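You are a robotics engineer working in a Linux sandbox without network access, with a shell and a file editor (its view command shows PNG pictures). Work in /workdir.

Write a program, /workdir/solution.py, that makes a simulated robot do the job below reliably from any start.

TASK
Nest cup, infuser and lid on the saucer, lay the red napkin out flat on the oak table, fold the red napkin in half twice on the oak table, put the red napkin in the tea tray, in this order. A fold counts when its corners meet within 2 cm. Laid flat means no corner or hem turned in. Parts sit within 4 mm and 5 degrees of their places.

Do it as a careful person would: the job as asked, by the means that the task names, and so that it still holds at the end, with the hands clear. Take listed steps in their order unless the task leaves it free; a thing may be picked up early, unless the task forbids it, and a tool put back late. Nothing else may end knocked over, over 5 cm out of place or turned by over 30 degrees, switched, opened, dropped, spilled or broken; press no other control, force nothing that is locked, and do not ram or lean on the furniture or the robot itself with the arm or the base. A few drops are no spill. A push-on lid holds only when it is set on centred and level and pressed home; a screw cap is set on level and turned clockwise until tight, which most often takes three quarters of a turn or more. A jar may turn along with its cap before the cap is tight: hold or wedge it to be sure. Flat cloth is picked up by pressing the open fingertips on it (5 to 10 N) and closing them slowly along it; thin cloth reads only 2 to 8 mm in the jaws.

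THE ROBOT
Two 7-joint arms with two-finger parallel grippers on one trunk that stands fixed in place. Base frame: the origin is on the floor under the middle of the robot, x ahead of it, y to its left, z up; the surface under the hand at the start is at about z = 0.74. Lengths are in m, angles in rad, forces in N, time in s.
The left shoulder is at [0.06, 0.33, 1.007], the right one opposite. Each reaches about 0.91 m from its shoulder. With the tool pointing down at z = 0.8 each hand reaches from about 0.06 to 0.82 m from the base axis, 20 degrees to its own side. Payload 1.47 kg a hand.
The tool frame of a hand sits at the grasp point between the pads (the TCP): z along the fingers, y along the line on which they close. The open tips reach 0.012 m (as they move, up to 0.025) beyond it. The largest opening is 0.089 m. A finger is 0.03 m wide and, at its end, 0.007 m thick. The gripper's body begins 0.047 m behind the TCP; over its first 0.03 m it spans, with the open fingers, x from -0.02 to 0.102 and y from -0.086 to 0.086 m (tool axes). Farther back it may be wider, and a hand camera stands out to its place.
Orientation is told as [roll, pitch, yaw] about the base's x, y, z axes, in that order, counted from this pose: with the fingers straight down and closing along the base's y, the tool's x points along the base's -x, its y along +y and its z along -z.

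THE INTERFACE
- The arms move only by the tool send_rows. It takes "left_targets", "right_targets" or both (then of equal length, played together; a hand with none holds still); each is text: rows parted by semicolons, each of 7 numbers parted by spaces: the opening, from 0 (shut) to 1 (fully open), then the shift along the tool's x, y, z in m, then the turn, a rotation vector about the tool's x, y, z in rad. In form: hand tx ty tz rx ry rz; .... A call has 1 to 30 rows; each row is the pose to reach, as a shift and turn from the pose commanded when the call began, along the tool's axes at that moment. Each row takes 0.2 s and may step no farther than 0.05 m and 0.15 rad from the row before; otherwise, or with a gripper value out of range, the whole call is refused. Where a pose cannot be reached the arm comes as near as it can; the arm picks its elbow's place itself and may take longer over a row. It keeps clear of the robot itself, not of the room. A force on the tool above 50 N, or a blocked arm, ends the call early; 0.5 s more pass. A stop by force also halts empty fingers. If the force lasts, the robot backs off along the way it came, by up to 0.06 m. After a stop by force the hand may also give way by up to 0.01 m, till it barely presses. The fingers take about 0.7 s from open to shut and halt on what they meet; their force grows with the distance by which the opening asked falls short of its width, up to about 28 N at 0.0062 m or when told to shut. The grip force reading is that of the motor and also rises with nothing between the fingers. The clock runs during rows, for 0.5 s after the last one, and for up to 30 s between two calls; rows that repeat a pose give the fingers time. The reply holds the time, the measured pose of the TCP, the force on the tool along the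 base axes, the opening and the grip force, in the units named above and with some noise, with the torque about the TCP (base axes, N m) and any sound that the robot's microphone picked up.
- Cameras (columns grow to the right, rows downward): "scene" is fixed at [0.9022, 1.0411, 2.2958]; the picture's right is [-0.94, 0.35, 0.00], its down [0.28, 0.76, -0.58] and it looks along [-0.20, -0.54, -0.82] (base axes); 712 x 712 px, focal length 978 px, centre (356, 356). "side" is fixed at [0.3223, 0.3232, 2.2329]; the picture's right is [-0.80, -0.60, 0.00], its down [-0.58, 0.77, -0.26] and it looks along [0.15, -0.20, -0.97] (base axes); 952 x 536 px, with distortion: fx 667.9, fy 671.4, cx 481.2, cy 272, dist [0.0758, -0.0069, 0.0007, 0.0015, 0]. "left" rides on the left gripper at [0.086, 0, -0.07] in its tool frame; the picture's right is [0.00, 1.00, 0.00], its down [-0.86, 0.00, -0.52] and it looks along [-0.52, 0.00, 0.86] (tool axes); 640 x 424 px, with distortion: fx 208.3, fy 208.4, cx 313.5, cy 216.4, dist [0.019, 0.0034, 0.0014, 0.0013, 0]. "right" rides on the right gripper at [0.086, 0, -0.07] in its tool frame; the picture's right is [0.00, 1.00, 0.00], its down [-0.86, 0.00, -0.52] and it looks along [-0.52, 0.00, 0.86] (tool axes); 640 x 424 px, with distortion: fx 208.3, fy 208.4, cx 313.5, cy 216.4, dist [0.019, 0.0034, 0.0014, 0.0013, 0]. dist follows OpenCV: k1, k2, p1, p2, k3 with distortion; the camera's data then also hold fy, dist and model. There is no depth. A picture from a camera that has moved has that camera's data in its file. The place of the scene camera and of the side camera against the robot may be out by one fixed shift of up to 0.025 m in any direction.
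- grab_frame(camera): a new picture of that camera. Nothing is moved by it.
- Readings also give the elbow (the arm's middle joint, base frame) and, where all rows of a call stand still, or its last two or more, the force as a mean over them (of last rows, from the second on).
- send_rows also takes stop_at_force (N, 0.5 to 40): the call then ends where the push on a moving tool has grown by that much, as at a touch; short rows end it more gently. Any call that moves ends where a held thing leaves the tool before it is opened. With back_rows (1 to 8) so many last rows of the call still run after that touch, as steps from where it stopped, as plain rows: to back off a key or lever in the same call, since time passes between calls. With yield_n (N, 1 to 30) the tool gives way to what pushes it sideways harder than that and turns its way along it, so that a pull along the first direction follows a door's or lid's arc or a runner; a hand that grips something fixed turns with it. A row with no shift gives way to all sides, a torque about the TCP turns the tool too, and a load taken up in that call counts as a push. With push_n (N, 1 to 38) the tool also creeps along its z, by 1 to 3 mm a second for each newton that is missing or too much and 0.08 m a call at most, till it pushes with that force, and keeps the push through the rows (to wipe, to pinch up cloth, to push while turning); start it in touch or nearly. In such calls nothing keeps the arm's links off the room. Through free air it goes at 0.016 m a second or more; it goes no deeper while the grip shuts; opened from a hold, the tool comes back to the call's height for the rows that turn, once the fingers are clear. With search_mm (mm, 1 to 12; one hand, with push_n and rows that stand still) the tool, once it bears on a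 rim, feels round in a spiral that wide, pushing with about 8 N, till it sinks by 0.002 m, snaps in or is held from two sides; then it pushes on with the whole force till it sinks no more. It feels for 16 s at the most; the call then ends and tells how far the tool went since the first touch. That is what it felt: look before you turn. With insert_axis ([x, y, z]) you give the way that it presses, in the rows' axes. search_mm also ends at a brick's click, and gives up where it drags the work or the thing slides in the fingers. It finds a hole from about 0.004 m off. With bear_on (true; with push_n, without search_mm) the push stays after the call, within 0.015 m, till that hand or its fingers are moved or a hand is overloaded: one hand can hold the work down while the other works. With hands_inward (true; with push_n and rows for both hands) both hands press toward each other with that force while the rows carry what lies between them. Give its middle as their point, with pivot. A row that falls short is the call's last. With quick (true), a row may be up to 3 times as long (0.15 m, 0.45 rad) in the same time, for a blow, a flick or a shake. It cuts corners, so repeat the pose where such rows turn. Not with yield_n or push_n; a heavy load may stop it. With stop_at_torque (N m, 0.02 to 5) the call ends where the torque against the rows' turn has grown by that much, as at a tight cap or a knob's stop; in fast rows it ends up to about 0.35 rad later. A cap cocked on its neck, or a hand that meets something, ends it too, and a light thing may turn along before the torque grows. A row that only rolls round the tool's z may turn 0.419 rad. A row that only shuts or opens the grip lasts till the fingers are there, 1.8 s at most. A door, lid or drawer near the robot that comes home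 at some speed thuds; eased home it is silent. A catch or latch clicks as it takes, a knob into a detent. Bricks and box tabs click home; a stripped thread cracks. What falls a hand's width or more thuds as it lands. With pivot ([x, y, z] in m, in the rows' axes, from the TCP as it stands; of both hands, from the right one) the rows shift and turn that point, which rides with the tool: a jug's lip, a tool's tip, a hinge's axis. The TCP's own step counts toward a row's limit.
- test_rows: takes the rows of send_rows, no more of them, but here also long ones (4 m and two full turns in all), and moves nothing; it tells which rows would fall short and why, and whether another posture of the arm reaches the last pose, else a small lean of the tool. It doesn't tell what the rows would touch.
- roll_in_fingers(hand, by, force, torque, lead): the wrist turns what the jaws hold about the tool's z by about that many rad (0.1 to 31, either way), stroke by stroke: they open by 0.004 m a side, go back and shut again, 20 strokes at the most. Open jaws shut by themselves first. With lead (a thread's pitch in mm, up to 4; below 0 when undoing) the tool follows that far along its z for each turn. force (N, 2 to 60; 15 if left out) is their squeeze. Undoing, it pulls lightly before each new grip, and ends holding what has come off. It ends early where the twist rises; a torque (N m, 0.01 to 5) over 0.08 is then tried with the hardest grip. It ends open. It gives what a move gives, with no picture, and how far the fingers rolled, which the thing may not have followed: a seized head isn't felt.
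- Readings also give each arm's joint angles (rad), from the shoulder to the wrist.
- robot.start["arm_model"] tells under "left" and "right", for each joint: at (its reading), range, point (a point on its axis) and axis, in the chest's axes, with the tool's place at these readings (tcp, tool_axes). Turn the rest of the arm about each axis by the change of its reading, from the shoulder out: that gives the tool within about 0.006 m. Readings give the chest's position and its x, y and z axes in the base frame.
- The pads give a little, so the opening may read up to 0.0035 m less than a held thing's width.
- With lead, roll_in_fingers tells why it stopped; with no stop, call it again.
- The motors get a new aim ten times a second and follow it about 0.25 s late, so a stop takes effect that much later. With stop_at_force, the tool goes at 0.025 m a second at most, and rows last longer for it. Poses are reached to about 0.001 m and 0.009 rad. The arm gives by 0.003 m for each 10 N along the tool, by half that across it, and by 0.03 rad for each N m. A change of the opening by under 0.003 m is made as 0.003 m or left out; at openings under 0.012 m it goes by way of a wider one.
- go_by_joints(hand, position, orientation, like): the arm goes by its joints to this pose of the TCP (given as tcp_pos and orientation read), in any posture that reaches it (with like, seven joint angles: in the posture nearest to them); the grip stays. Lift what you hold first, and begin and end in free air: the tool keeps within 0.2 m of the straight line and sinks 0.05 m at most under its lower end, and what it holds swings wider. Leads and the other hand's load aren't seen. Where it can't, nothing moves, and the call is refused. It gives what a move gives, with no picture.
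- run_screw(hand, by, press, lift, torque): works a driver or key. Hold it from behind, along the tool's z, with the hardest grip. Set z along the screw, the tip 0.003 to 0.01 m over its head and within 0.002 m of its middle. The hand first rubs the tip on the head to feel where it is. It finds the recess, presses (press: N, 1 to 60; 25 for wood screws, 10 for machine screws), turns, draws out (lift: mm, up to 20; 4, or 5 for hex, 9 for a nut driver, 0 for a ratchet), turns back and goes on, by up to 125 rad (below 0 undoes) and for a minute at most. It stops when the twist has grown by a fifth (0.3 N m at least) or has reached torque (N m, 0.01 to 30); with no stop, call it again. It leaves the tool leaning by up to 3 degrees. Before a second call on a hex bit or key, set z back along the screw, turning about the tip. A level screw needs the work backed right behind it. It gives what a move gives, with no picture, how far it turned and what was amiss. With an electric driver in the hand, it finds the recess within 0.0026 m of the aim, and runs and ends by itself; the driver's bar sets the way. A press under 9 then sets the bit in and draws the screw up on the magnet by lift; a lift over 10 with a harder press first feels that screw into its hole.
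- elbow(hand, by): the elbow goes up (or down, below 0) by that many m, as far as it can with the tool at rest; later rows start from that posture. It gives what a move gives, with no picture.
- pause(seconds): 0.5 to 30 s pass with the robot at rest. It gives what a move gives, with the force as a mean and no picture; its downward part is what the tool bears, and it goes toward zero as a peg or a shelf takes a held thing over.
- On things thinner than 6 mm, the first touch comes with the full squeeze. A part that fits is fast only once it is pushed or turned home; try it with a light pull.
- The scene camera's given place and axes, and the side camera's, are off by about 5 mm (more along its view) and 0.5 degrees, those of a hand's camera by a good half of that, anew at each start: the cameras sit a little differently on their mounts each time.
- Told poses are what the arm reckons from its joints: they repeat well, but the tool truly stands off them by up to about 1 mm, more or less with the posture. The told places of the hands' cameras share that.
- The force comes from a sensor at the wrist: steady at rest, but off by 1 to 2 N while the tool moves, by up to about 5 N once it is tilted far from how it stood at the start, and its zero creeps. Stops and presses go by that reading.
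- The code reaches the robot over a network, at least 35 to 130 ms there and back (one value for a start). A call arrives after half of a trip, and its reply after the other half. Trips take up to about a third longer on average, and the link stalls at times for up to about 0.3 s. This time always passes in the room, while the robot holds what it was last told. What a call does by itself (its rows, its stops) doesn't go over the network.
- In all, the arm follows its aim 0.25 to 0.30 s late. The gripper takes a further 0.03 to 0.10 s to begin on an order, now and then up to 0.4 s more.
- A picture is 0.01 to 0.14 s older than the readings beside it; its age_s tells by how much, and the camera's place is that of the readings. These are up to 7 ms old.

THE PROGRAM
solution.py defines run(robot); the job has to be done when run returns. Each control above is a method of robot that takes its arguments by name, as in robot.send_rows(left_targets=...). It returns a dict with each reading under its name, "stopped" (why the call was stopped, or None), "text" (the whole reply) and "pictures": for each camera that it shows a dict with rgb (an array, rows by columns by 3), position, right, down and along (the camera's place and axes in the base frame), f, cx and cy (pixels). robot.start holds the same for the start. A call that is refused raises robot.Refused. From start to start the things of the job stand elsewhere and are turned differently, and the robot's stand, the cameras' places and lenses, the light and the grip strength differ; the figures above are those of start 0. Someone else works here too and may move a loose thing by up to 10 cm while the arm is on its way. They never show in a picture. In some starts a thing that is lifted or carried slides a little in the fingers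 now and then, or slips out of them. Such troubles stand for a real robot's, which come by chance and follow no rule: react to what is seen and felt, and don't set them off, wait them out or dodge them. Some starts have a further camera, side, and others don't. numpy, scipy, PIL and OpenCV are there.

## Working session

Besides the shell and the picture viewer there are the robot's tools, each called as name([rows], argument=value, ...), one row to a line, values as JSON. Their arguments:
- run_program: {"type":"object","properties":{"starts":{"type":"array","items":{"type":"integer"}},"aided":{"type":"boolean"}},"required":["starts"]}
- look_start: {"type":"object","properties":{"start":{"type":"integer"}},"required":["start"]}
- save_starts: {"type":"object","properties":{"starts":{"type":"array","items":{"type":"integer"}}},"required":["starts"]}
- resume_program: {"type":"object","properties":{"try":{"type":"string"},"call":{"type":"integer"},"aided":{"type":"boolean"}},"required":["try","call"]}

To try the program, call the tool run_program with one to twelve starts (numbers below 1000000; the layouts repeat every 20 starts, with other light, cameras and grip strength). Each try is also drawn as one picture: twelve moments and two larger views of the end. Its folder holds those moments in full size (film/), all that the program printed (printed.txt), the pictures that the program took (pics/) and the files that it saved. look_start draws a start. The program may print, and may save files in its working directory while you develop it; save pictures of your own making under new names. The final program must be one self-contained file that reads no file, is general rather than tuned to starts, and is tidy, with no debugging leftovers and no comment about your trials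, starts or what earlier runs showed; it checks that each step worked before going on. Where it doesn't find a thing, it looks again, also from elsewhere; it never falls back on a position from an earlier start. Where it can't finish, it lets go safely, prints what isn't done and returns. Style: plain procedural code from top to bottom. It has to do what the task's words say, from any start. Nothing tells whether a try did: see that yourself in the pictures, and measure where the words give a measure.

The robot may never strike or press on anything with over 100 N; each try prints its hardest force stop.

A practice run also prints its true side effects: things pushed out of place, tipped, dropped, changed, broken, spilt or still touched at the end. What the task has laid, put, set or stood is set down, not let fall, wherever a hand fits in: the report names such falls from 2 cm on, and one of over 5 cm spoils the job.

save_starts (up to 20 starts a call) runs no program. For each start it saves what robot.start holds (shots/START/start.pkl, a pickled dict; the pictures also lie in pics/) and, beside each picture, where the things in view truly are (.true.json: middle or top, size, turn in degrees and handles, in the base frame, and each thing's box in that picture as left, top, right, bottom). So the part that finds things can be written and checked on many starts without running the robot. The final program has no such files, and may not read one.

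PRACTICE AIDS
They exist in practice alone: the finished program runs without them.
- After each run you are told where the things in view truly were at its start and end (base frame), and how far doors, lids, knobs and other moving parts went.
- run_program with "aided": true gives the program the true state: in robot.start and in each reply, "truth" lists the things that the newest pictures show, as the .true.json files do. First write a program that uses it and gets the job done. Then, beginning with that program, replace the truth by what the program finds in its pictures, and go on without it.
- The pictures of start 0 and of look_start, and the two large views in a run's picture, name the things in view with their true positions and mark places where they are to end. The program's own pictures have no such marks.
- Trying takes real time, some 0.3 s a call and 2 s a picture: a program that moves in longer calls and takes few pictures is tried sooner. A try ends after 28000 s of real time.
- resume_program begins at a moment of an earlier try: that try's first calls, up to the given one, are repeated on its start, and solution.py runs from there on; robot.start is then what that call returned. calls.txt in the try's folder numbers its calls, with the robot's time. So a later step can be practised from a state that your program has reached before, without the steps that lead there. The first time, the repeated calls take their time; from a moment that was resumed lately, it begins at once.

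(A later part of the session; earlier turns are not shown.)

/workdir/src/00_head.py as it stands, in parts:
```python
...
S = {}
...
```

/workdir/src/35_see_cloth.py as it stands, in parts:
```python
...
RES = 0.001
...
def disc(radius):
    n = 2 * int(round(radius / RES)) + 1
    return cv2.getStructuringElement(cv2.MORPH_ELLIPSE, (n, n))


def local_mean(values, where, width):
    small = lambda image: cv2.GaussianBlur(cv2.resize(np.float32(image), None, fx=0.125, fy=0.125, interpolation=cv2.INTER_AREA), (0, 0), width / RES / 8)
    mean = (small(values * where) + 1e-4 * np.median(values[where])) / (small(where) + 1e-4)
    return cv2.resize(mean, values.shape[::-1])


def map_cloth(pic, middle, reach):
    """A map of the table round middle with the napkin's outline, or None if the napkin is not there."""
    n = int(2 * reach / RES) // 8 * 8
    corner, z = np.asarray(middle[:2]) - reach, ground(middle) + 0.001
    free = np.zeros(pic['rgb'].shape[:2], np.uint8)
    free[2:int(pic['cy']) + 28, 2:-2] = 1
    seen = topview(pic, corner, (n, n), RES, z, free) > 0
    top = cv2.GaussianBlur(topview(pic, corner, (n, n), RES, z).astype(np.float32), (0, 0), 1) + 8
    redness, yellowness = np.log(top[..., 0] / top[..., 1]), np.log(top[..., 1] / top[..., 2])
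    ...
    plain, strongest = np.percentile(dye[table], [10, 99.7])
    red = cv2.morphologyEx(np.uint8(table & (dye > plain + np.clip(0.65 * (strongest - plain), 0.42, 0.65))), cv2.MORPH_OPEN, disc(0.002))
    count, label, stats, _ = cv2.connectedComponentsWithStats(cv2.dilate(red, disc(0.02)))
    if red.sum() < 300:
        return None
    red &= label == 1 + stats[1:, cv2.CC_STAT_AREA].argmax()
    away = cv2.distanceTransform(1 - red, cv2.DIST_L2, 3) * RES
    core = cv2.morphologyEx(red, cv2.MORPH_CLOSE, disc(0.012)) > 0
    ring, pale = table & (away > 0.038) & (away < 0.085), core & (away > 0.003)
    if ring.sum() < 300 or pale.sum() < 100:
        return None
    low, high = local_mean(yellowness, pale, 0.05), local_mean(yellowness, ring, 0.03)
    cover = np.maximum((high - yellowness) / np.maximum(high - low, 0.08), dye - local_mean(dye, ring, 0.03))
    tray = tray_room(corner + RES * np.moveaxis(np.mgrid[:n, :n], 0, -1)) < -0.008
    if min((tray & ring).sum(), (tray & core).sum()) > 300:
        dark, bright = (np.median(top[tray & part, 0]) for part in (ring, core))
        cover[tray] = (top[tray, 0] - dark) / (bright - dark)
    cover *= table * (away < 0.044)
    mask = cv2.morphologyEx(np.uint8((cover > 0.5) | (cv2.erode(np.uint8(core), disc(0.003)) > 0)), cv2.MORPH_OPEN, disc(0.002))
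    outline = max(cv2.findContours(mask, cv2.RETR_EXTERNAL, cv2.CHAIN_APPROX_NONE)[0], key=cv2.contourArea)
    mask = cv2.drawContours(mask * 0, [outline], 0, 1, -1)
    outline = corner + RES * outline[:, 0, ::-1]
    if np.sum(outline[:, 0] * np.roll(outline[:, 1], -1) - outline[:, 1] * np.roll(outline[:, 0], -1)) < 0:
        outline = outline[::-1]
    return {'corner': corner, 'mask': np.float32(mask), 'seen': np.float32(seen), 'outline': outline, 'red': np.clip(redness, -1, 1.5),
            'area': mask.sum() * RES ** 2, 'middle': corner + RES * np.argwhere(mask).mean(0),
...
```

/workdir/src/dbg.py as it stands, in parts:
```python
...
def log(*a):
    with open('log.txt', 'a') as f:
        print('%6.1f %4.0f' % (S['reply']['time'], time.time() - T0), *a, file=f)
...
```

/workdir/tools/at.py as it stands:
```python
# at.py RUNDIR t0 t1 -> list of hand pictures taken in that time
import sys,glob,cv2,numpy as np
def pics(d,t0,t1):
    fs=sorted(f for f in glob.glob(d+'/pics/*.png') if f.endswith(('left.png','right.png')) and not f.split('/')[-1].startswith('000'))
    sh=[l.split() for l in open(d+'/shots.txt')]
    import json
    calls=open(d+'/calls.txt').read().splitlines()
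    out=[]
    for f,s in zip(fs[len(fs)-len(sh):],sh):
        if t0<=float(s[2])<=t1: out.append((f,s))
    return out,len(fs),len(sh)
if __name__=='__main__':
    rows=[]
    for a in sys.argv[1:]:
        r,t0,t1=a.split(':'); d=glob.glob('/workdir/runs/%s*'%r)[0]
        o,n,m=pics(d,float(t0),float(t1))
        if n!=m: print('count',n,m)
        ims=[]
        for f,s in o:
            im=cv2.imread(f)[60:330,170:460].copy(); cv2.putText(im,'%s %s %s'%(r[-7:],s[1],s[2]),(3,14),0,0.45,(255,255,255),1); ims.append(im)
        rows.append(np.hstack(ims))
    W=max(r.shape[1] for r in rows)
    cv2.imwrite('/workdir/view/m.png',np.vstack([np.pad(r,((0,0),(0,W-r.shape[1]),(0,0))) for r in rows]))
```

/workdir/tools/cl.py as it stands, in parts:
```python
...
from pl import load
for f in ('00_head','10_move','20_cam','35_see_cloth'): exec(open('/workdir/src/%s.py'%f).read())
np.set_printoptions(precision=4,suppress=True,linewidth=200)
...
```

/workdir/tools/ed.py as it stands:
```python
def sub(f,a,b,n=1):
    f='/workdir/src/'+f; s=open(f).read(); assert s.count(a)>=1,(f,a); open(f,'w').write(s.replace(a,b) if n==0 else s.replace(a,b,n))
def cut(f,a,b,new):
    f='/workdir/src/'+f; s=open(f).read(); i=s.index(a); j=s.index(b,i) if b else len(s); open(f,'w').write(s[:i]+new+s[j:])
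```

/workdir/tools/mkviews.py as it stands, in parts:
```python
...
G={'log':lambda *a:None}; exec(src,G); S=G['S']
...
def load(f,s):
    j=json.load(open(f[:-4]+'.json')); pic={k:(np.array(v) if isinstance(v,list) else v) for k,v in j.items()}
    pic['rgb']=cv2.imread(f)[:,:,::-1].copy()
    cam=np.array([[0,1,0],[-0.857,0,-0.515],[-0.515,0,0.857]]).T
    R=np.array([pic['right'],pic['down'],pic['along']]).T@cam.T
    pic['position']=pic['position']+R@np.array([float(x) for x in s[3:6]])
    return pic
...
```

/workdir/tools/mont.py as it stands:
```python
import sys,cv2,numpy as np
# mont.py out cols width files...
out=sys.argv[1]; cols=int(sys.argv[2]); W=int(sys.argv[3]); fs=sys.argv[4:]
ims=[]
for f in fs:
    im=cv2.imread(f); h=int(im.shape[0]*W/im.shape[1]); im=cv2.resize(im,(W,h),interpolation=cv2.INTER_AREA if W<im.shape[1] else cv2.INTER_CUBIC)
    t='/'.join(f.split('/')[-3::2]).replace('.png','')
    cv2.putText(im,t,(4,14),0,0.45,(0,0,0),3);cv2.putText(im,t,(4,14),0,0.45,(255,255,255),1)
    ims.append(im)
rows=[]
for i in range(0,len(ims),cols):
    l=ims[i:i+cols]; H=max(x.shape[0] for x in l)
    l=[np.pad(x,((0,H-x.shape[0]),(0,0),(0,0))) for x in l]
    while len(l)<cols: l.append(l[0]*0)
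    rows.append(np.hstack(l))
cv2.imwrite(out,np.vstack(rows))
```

View /workdir/view/m.png

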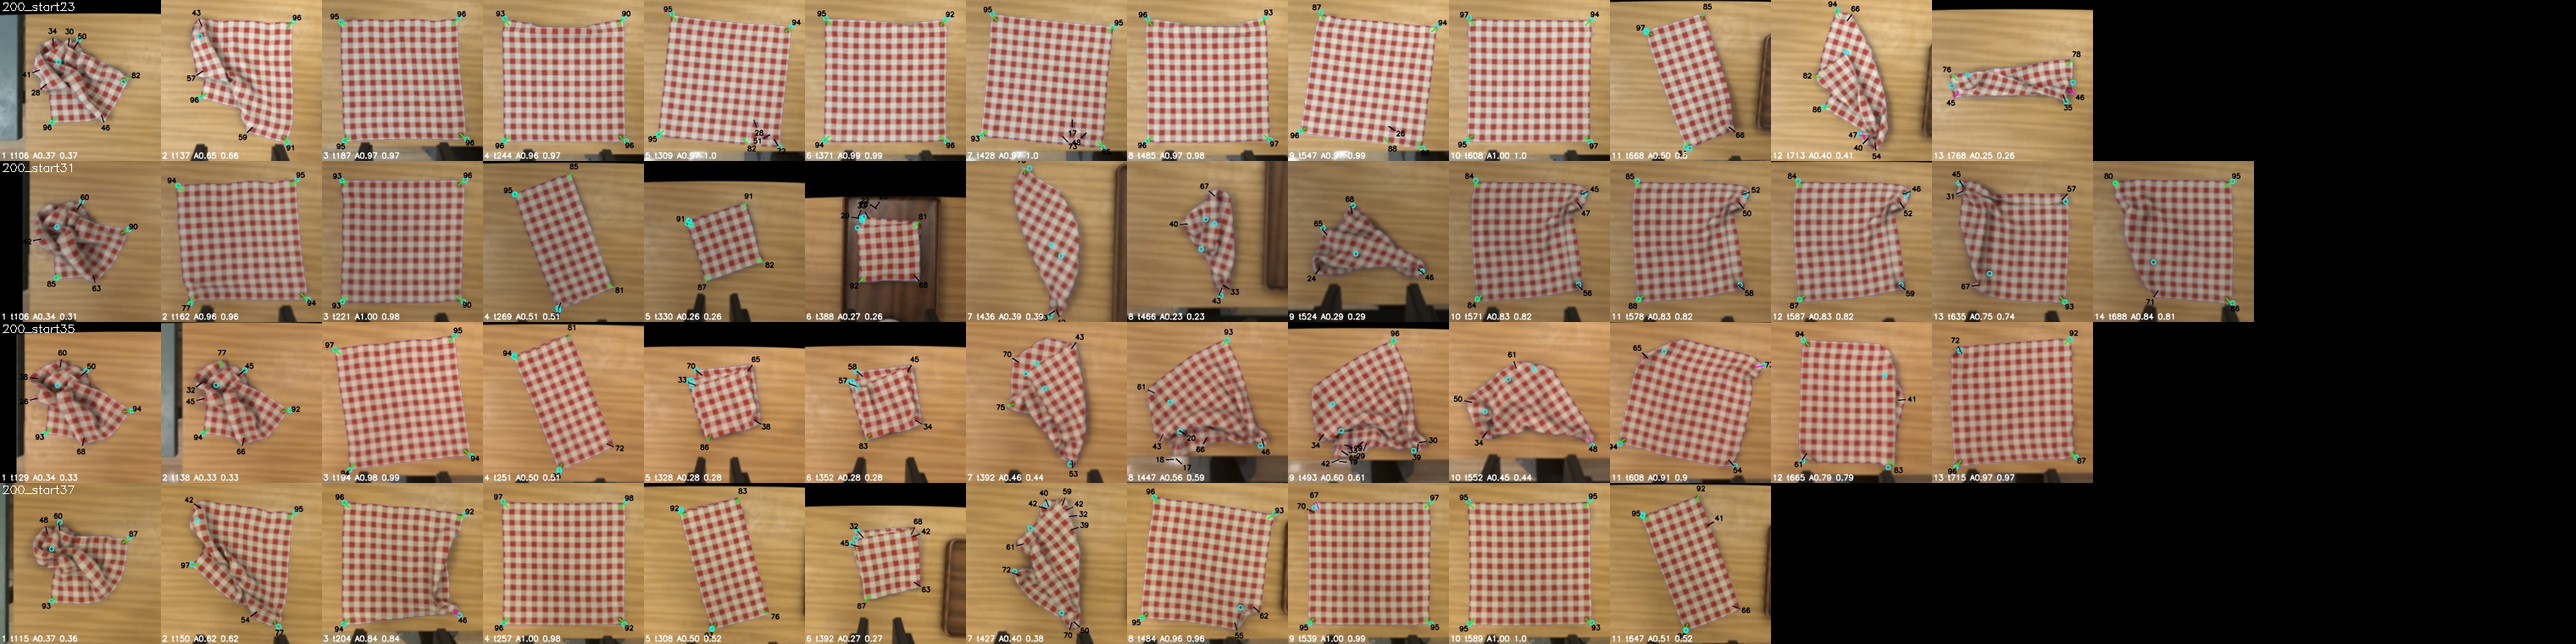

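View /workdir/view/c.png

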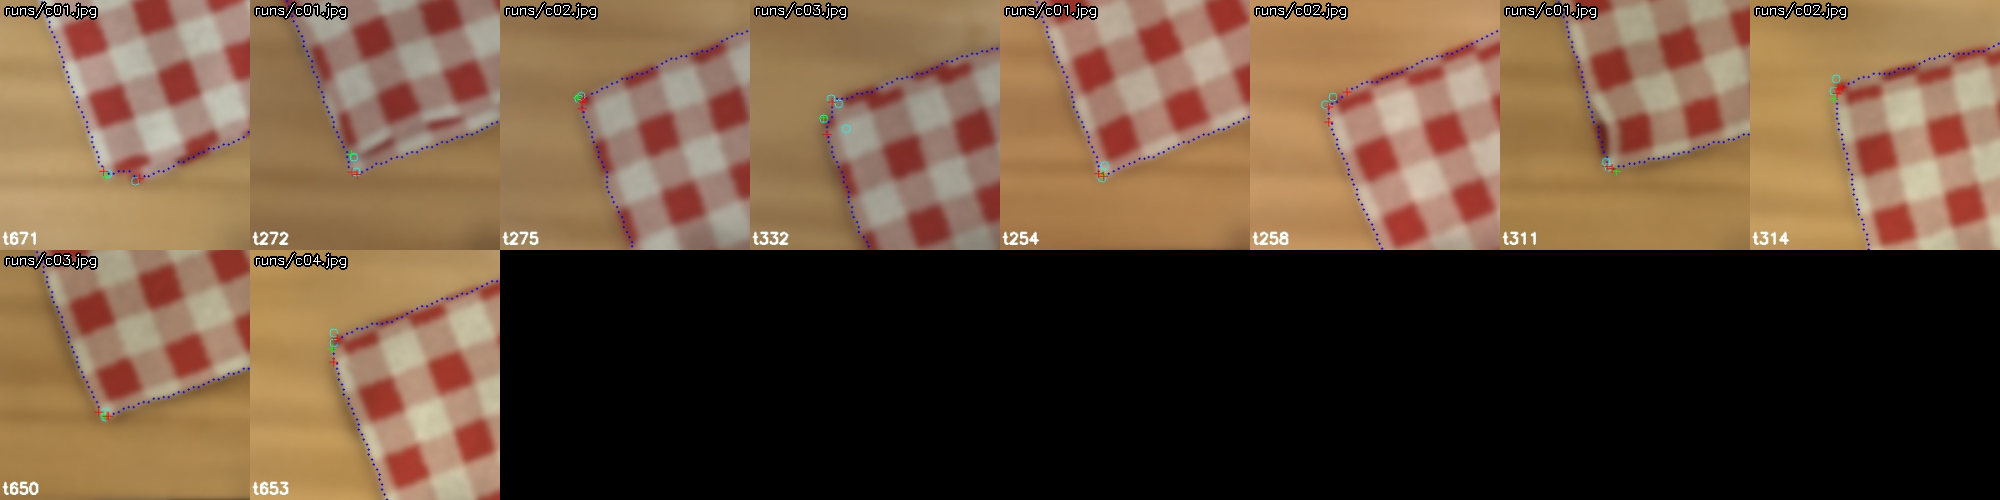

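```bash
cd /workdir && cat tools/mkmaps.py | head -50; python tools/mont.py view/m.png 4 440 runs/200_start31/v06.jpg runs/201_start31/v02.jpg runs/202_start31/v02.jpg runs/199_start16/v0[3-9].jpg runs/200_start23/v05.jpg runs/200_start23/v07.jpg runs/200_start23/v11.jpg runs/200_start37/v11.jpg
```

```text
import sys; sys.path.insert(0,'/workdir/tools')
from mkviews import *
lay=json.load(open('/workdir/layouts.json'))
idx=pickle.load(open('/workdir/view/index.pkl','rb')); out=[]; seen=set()
for kind,d,tm,t,f,s,D in idx:
    key=(d.split('start')[1],str(t['own_corners']))
    if key in seen: continue
    seen.add(key)
    m=re.search(r"edge ([\d.]+)",open('/workdir/runs/'+d+'/log.txt').read())
    n=int(d.split('start')[1])%20
    c=np.array(t['own_corners'])
    S.update(edge=float(m.group(1)) if m else {16:0.542,10:0.55}.get(n,0.56),tray=np.array([5.,5.])); S['tray way']=np.array([1.,0])
    if c[:,2].min()>0.7455: continue
    pic=load(f,s); v=G['map_cloth'](pic,np.array(t['centre'][:2]),0.3)
    if v is None or not v['whole']: print('skip',d,tm,kind); continue
    v['tips']=G['find_tips'](v); v['top']=np.uint8(np.clip(v['top']-8,0,255)); v['cam']=pic['position']
    out.append((kind,d,tm,t,D,v))
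pickle.dump(out,open('/workdir/view/maps.pkl','wb'))
from collections import Counter; print(Counter(o[0] for o in out))
```

View /workdir/view/m.png

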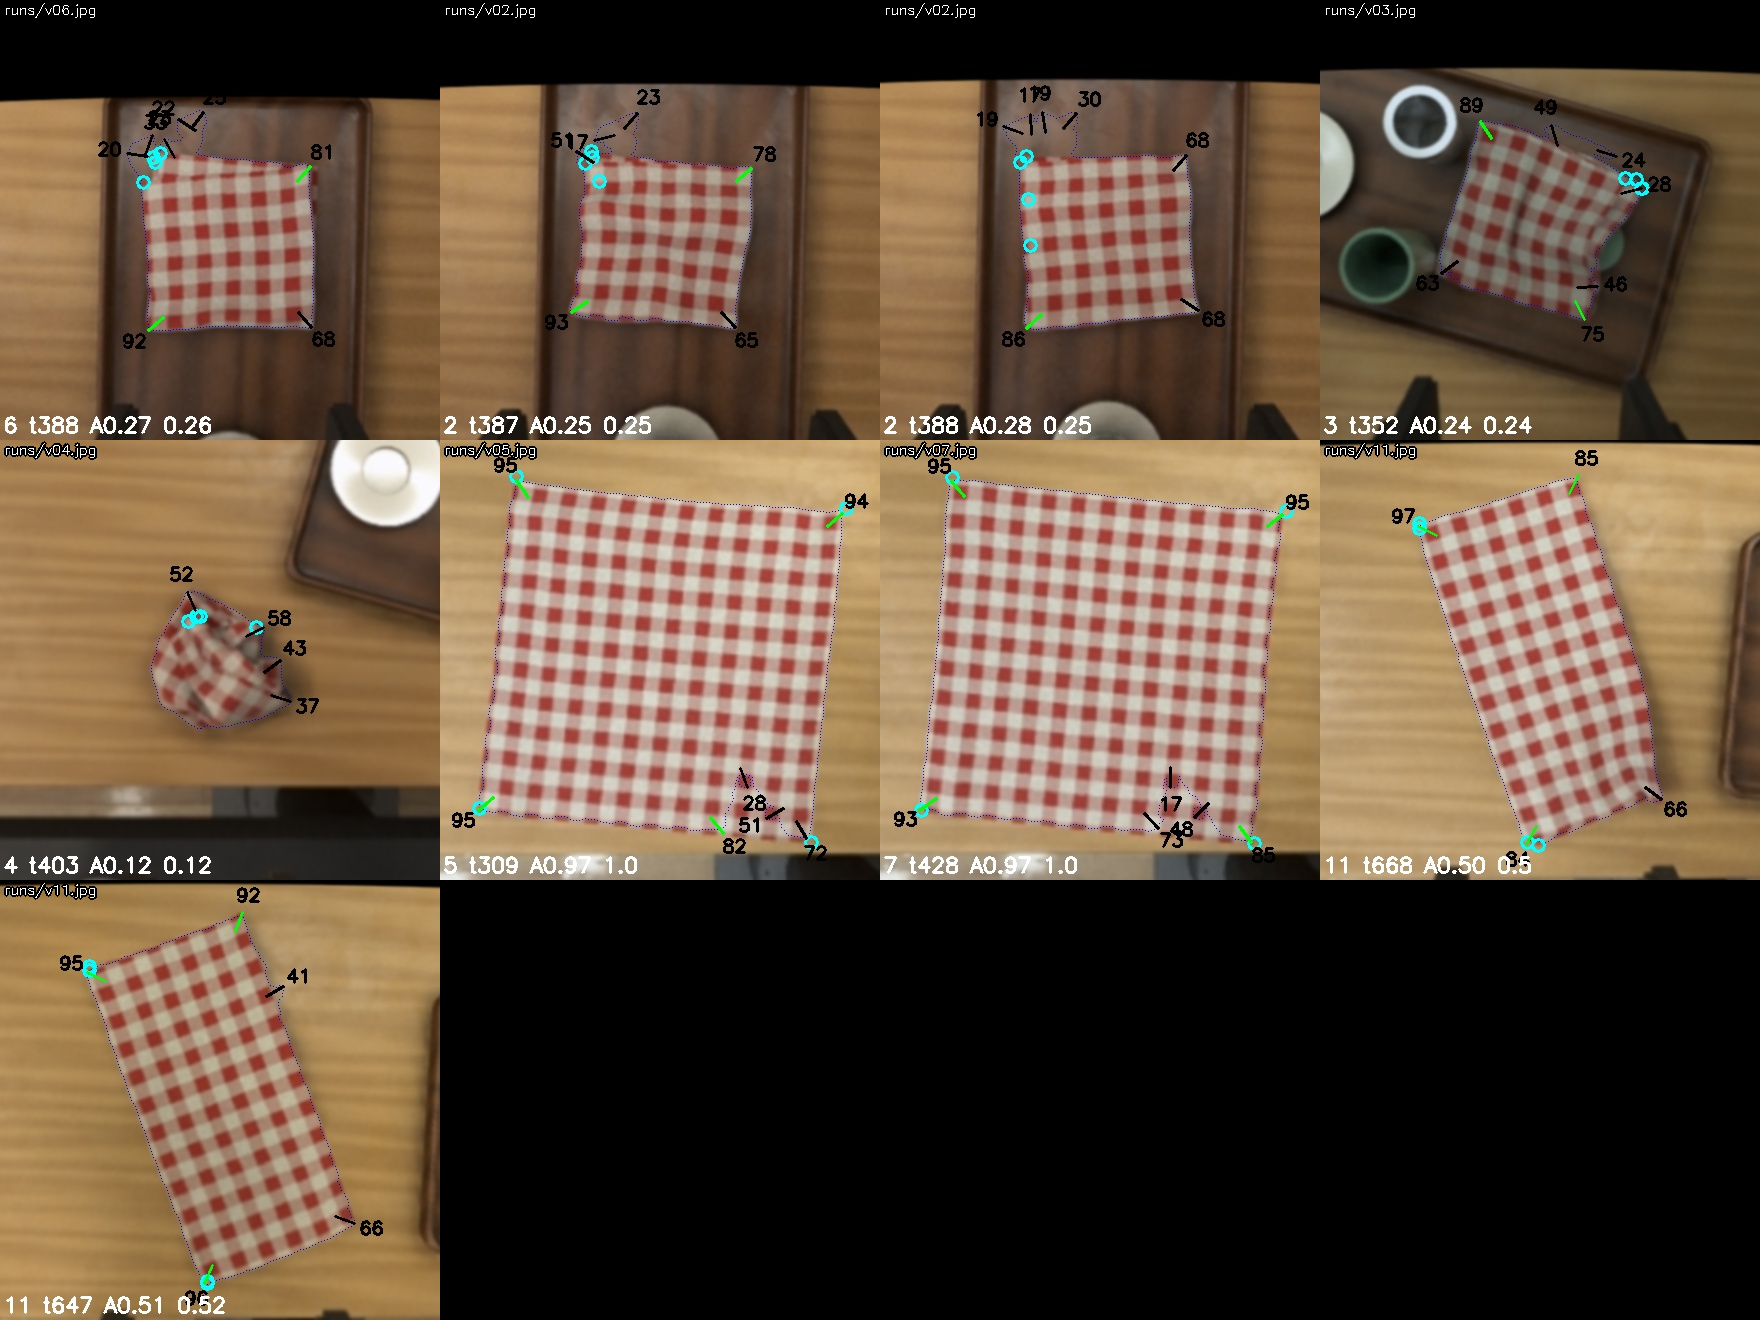

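```bash
cd /workdir && cat tools/mkviews.py | head -30; cat > tools/mt.py <<'EOF'
import sys; sys.path.insert(0,'/workdir/tools')
from mkviews import *
import glob
from at import pics as atpics
T31=([0.495,-0.3],178.5,0.444); T23=([0.46,-0.12],84,0.592); T16=([0.487,-0.103],75,0.542); T37=([0.455,-0.275],87,0.49); T35=([0.555,-0.36],10.5,0.44)
CASES=[('200_start31',387.7,[0.58,-0.3],T31),('201_start31',387.2,[0.56,-0.3],T31),('202_start31',388.3,[0.56,-0.3],T31),('204_start31',389.3,[0.58,-0.3],T31),('199_start16',351.8,[0.48,-0.15],T16),
 ('200_start23',309.2,[0.46,0.36],T23),('200_start23',428.3,[0.46,0.36],T23),('200_start23',546.6,[0.46,0.36],T23),('200_start37',647.0,[0.48,0.16],T37),('200_start35',447.0,[0.43,0.1],T35),('200_start35',493.4,[0.43,0.1],T35),('200_start31',523.5,[0.38,0.1],T31)]
ims=[]
for r,t,mid,(tr,an,ed) in CASES:
    o,_,_=atpics('/workdir/runs/'+r,t-0.15,t+0.15); f,s=o[0]
    S.update(edge=ed,tray=np.array(tr)); S['tray way']=G['unit'](np.radians(an))
    v=G['map_cloth'](load(f,s),np.array(mid),0.36)
    im=np.uint8(np.clip(v['top']-8,0,255)).copy()
    for p in v['outline']: im[tuple(np.round((p-v['corner'])/0.001).astype(int))]=(0,255,255)
    im=im[140:580,140:580][::-1,::-1,::-1].copy(); cv2.putText(im,'%s %s'%(r[-7:],np.round(G['oblong'](v)[2],3)),(3,20),0,0.6,(255,255,255),2); ims.append(im)
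    if len(sys.argv)>1 and len(ims)==1: print(v['top'][420:500:4,440].round())
cv2.imwrite('/workdir/view/m.png',np.vstack([np.hstack(ims[i:i+4]) for i in range(0,12,4)]))
EOF
python tools/mt.py 1
```

```text
import sys,glob,re,json,pickle,numpy as np,cv2,os
sys.path.insert(0,'/workdir/tools'); from at import pics
src=''.join(open(f).read() for f in sorted(glob.glob('/workdir/src/[0-9]*.py')))
G={'log':lambda *a:None}; exec(src,G); S=G['S']
from scipy.spatial.transform import Rotation
def load(f,s):
    j=json.load(open(f[:-4]+'.json')); pic={k:(np.array(v) if isinstance(v,list) else v) for k,v in j.items()}
    pic['rgb']=cv2.imread(f)[:,:,::-1].copy()
    cam=np.array([[0,1,0],[-0.857,0,-0.515],[-0.515,0,0.857]]).T
    R=np.array([pic['right'],pic['down'],pic['along']]).T@cam.T
    pic['position']=pic['position']+R@np.array([float(x) for x in s[3:6]])
    return pic
def views(d):
    if not os.path.exists(d+'/shots.txt') or not os.path.exists(d+'/log.txt'): return
    o,n,m=pics(d,0,1e9)
    if n<m: return
    for l in open(d+'/log.txt'):
        if 'TRUE' in l and 'own_corners' in l:
            t=eval(l[l.index('{'):]); tm=float(l.split()[0])
            c=[(f,s) for f,s in o if abs(float(s[2])-tm)<0.06]
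            if c: yield tm,t,c[-1]
if __name__=='__main__':
    out=[]
    for d in sorted(glob.glob('/workdir/runs/*_start*')):
        if int(d.split('/')[-1][:3])<int(sys.argv[1]): continue
        for tm,t,(f,s) in views(d):
            c=np.array(t['own_corners']); D=np.sort(np.linalg.norm(c[:,None]-c,axis=-1)[np.triu_indices(4,1)])
            kind='flat' if t['lies_open']>0.9 else 'strip' if D[1]<0.06 and D[2]>0.28 else 'packet' if D[-1]<0.06 and t['lies_open']<0.33 else None
            if kind: out.append((kind,d.split('/')[-1],tm,t,f,s,D))
    pickle.dump(out,open('/workdir/view/index.pkl','wb'))
[[165. 137. 123.]
 [143. 117. 104.]
 [143. 114. 101.]
 [149. 119. 106.]
 [148. 121. 106.]
 [153. 133. 119.]
 [143. 120. 107.]
 [137. 112.  98.]
 [137. 112.  96.]
 [131. 104.  89.]
 [130. 103.  87.]
 [131. 103.  87.]
 [130. 103.  87.]
 [132. 105.  90.]
 [130. 104.  89.]
 [132. 107.  92.]
 [131. 105.  91.]
 [129. 106.  92.]
 [127. 107.  94.]
 [102.  79.  66.]]
```

```bash
cd /workdir && cp -r src src_bak_2335 && PYTHONPATH=tools python - <<'EOF'
from ed import *
sub('35_see_cloth', """    ring, pale = table & (away > 0.038) & (away < 0.085), core & (away > 0.003)
""", """    bare = table & (away > 0.038)
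    if bare.sum() < 300:
        return None
    not_oak = bare & (yellowness < 0.6 * np.median(yellowness[bare]))
    table[(not_oak.sum(1) > 0.6 * bare.sum(1)) & (corner[0] + RES * np.arange(n) < 0.28)] = False
    ring, pale = table & bare & (away < 0.085), core & (away > 0.003)
""")
sub('35_see_cloth', """        cover[tray] = (top[tray, 0] - dark) / (bright - dark)
""", """        cover[tray] = ((top[..., 0] - dark) / (bright - dark) * ~smooth_ground(top, ring))[tray]
""")
sub('35_see_cloth', """def map_cloth(""", """def smooth_ground(top, ring):
    \"\"\"What joins the ring round the napkin with no edge in between, such as a gleam on the tray.\"\"\"
    slope = np.hypot(*np.gradient(np.log(top), axis=(0, 1))).max(-1)
    label = cv2.connectedComponents(np.uint8(slope < 0.018), connectivity=4)[1]
    return cv2.morphologyEx(np.uint8(np.isin(label, label[ring & (label > 0)])), cv2.MORPH_DILATE, disc(0.002)) > 0


def map_cloth(""")
EOF
python tools/mt.py
```

```text
Traceback (most recent call last):
  File "<stdin>", line 2, in <module>
  File "/workdir/tools/ed.py", line 2, in sub
    f='/workdir/src/'+f; s=open(f).read(); assert s.count(a)>=1,(f,a); open(f,'w').write(s.replace(a,b) if n==0 else s.replace(a,b,n))
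                           ~~~~^^^
FileNotFoundError: [Errno 2] No such file or directory: '/workdir/src/35_see_cloth'
```

View /workdir/view/m.png

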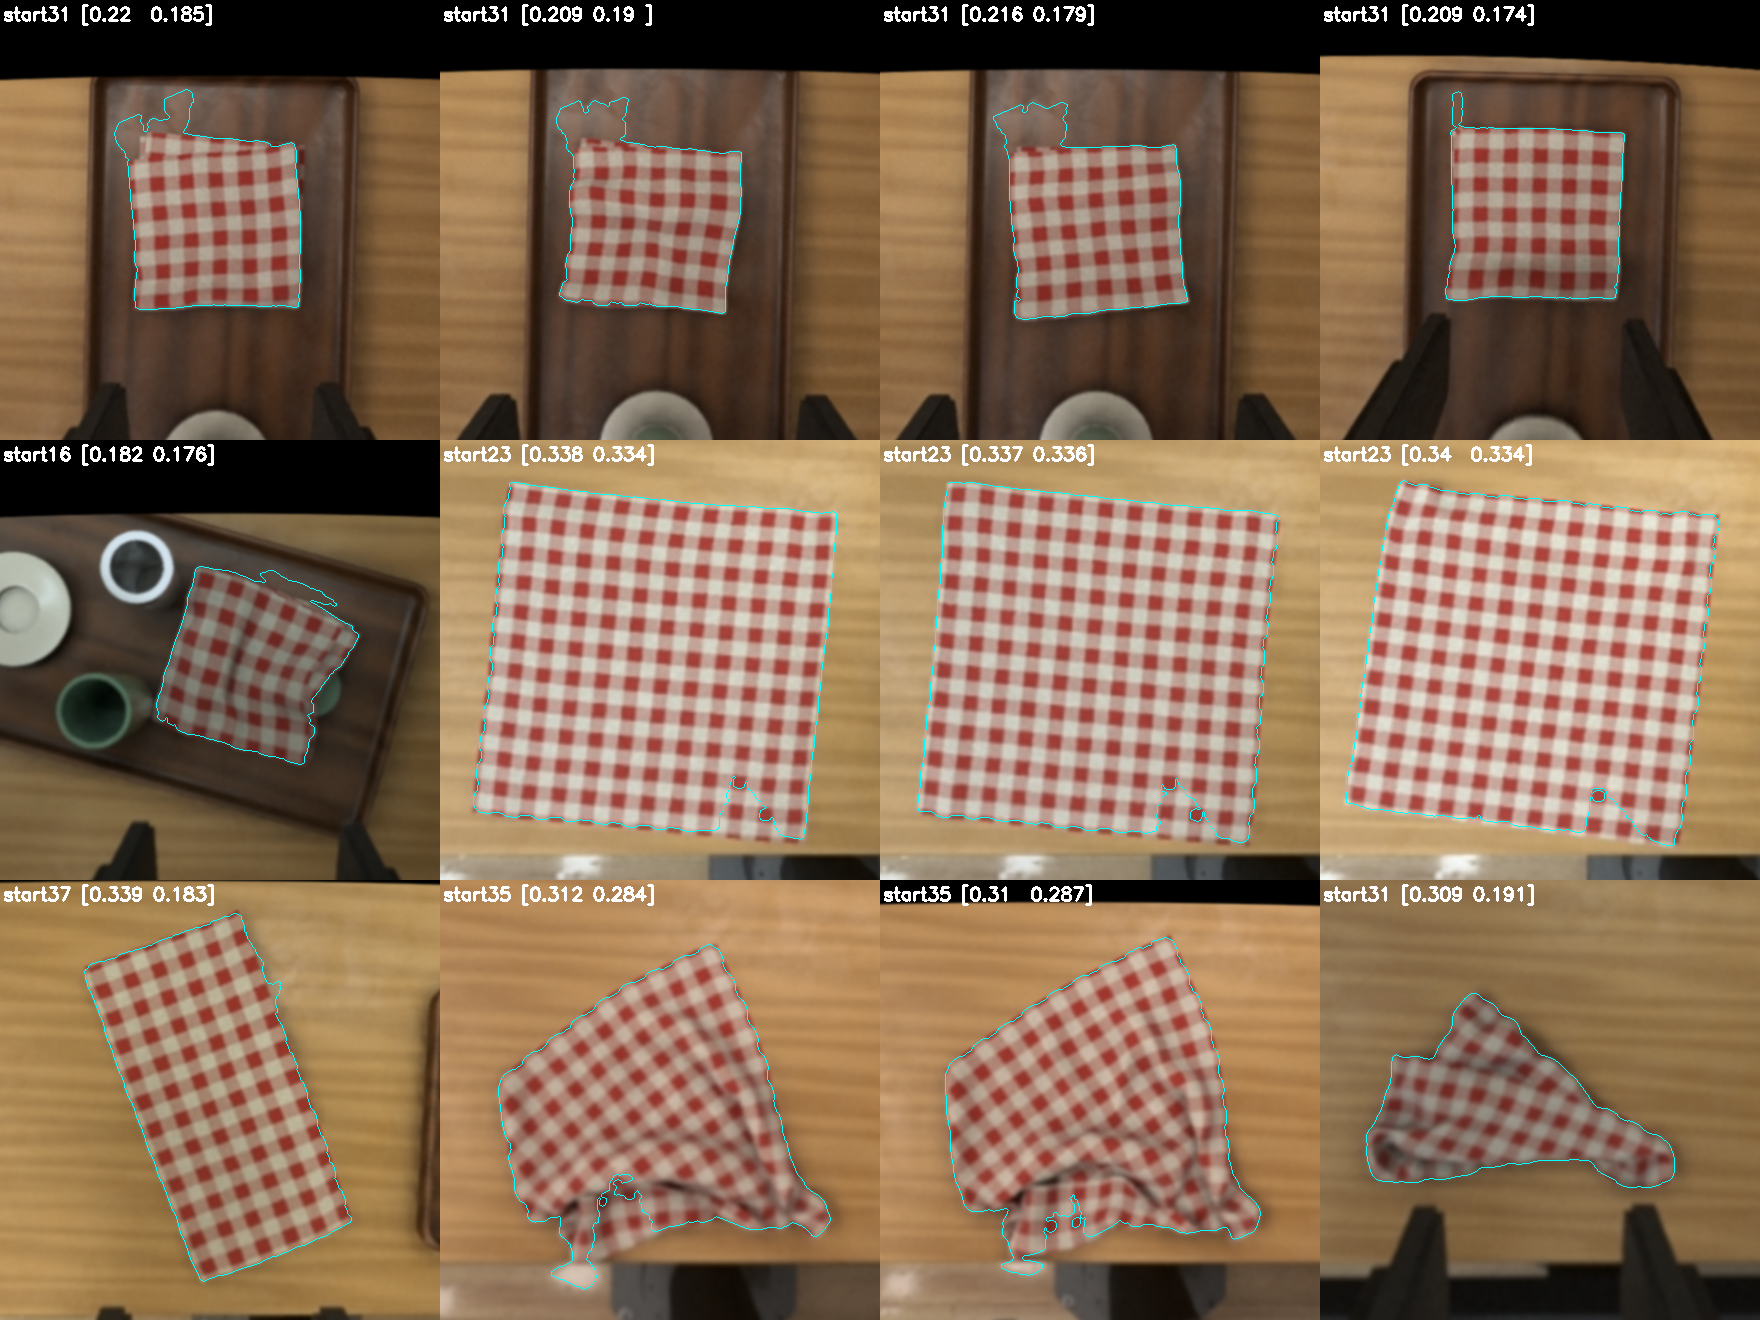

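```bash
cd /workdir && PYTHONPATH=tools python - <<'EOF'
from ed import *
f='35_see_cloth.py'
sub(f, """    ring, pale = table & (away > 0.038) & (away < 0.085), core & (away > 0.003)
""", """    bare = table & (away > 0.038)
    if bare.sum() < 300:
        return None
    not_oak = bare & (yellowness < 0.7 * np.median(yellowness[bare]))
    table[(not_oak.sum(1) > 0.6 * bare.sum(1)) & (corner[0] + RES * np.arange(n) < 0.28)] = False
    ring, pale = table & bare & (away < 0.085), core & (away > 0.003)
""")
sub(f, """    cover = np.maximum((high - yellowness) / np.maximum(high - low, 0.08), dye - local_mean(dye, ring, 0.03))
""", """    cover = (high - yellowness) / np.maximum(high - low, 0.08)
""")
sub(f, """        cover[tray] = (top[tray, 0] - dark) / (bright - dark)
    cover *= table * (away < 0.044)
""", """        cover[tray] = ((top[..., 0] - dark) / (bright - dark) * ~smooth_ground(top, ring))[tray]
    cover = np.maximum(cover, dye - local_mean(dye, ring, 0.03)) * table * (away < 0.044)
""")
sub(f, """def map_cloth(""", """def smooth_ground(top, ring):
    \"\"\"What joins the ring round the napkin with no edge in between, such as a gleam on the tray.\"\"\"
    slope = np.hypot(*np.gradient(np.log(top), axis=(0, 1))).max(-1)
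    label = cv2.connectedComponents(np.uint8(slope < 0.018), connectivity=4)[1]
    return cv2.dilate(np.uint8(np.isin(label, label[ring & (label > 0)])), disc(0.002)) > 0


def map_cloth(""")
EOF
python tools/mt.py
```

```text
(no output)
```

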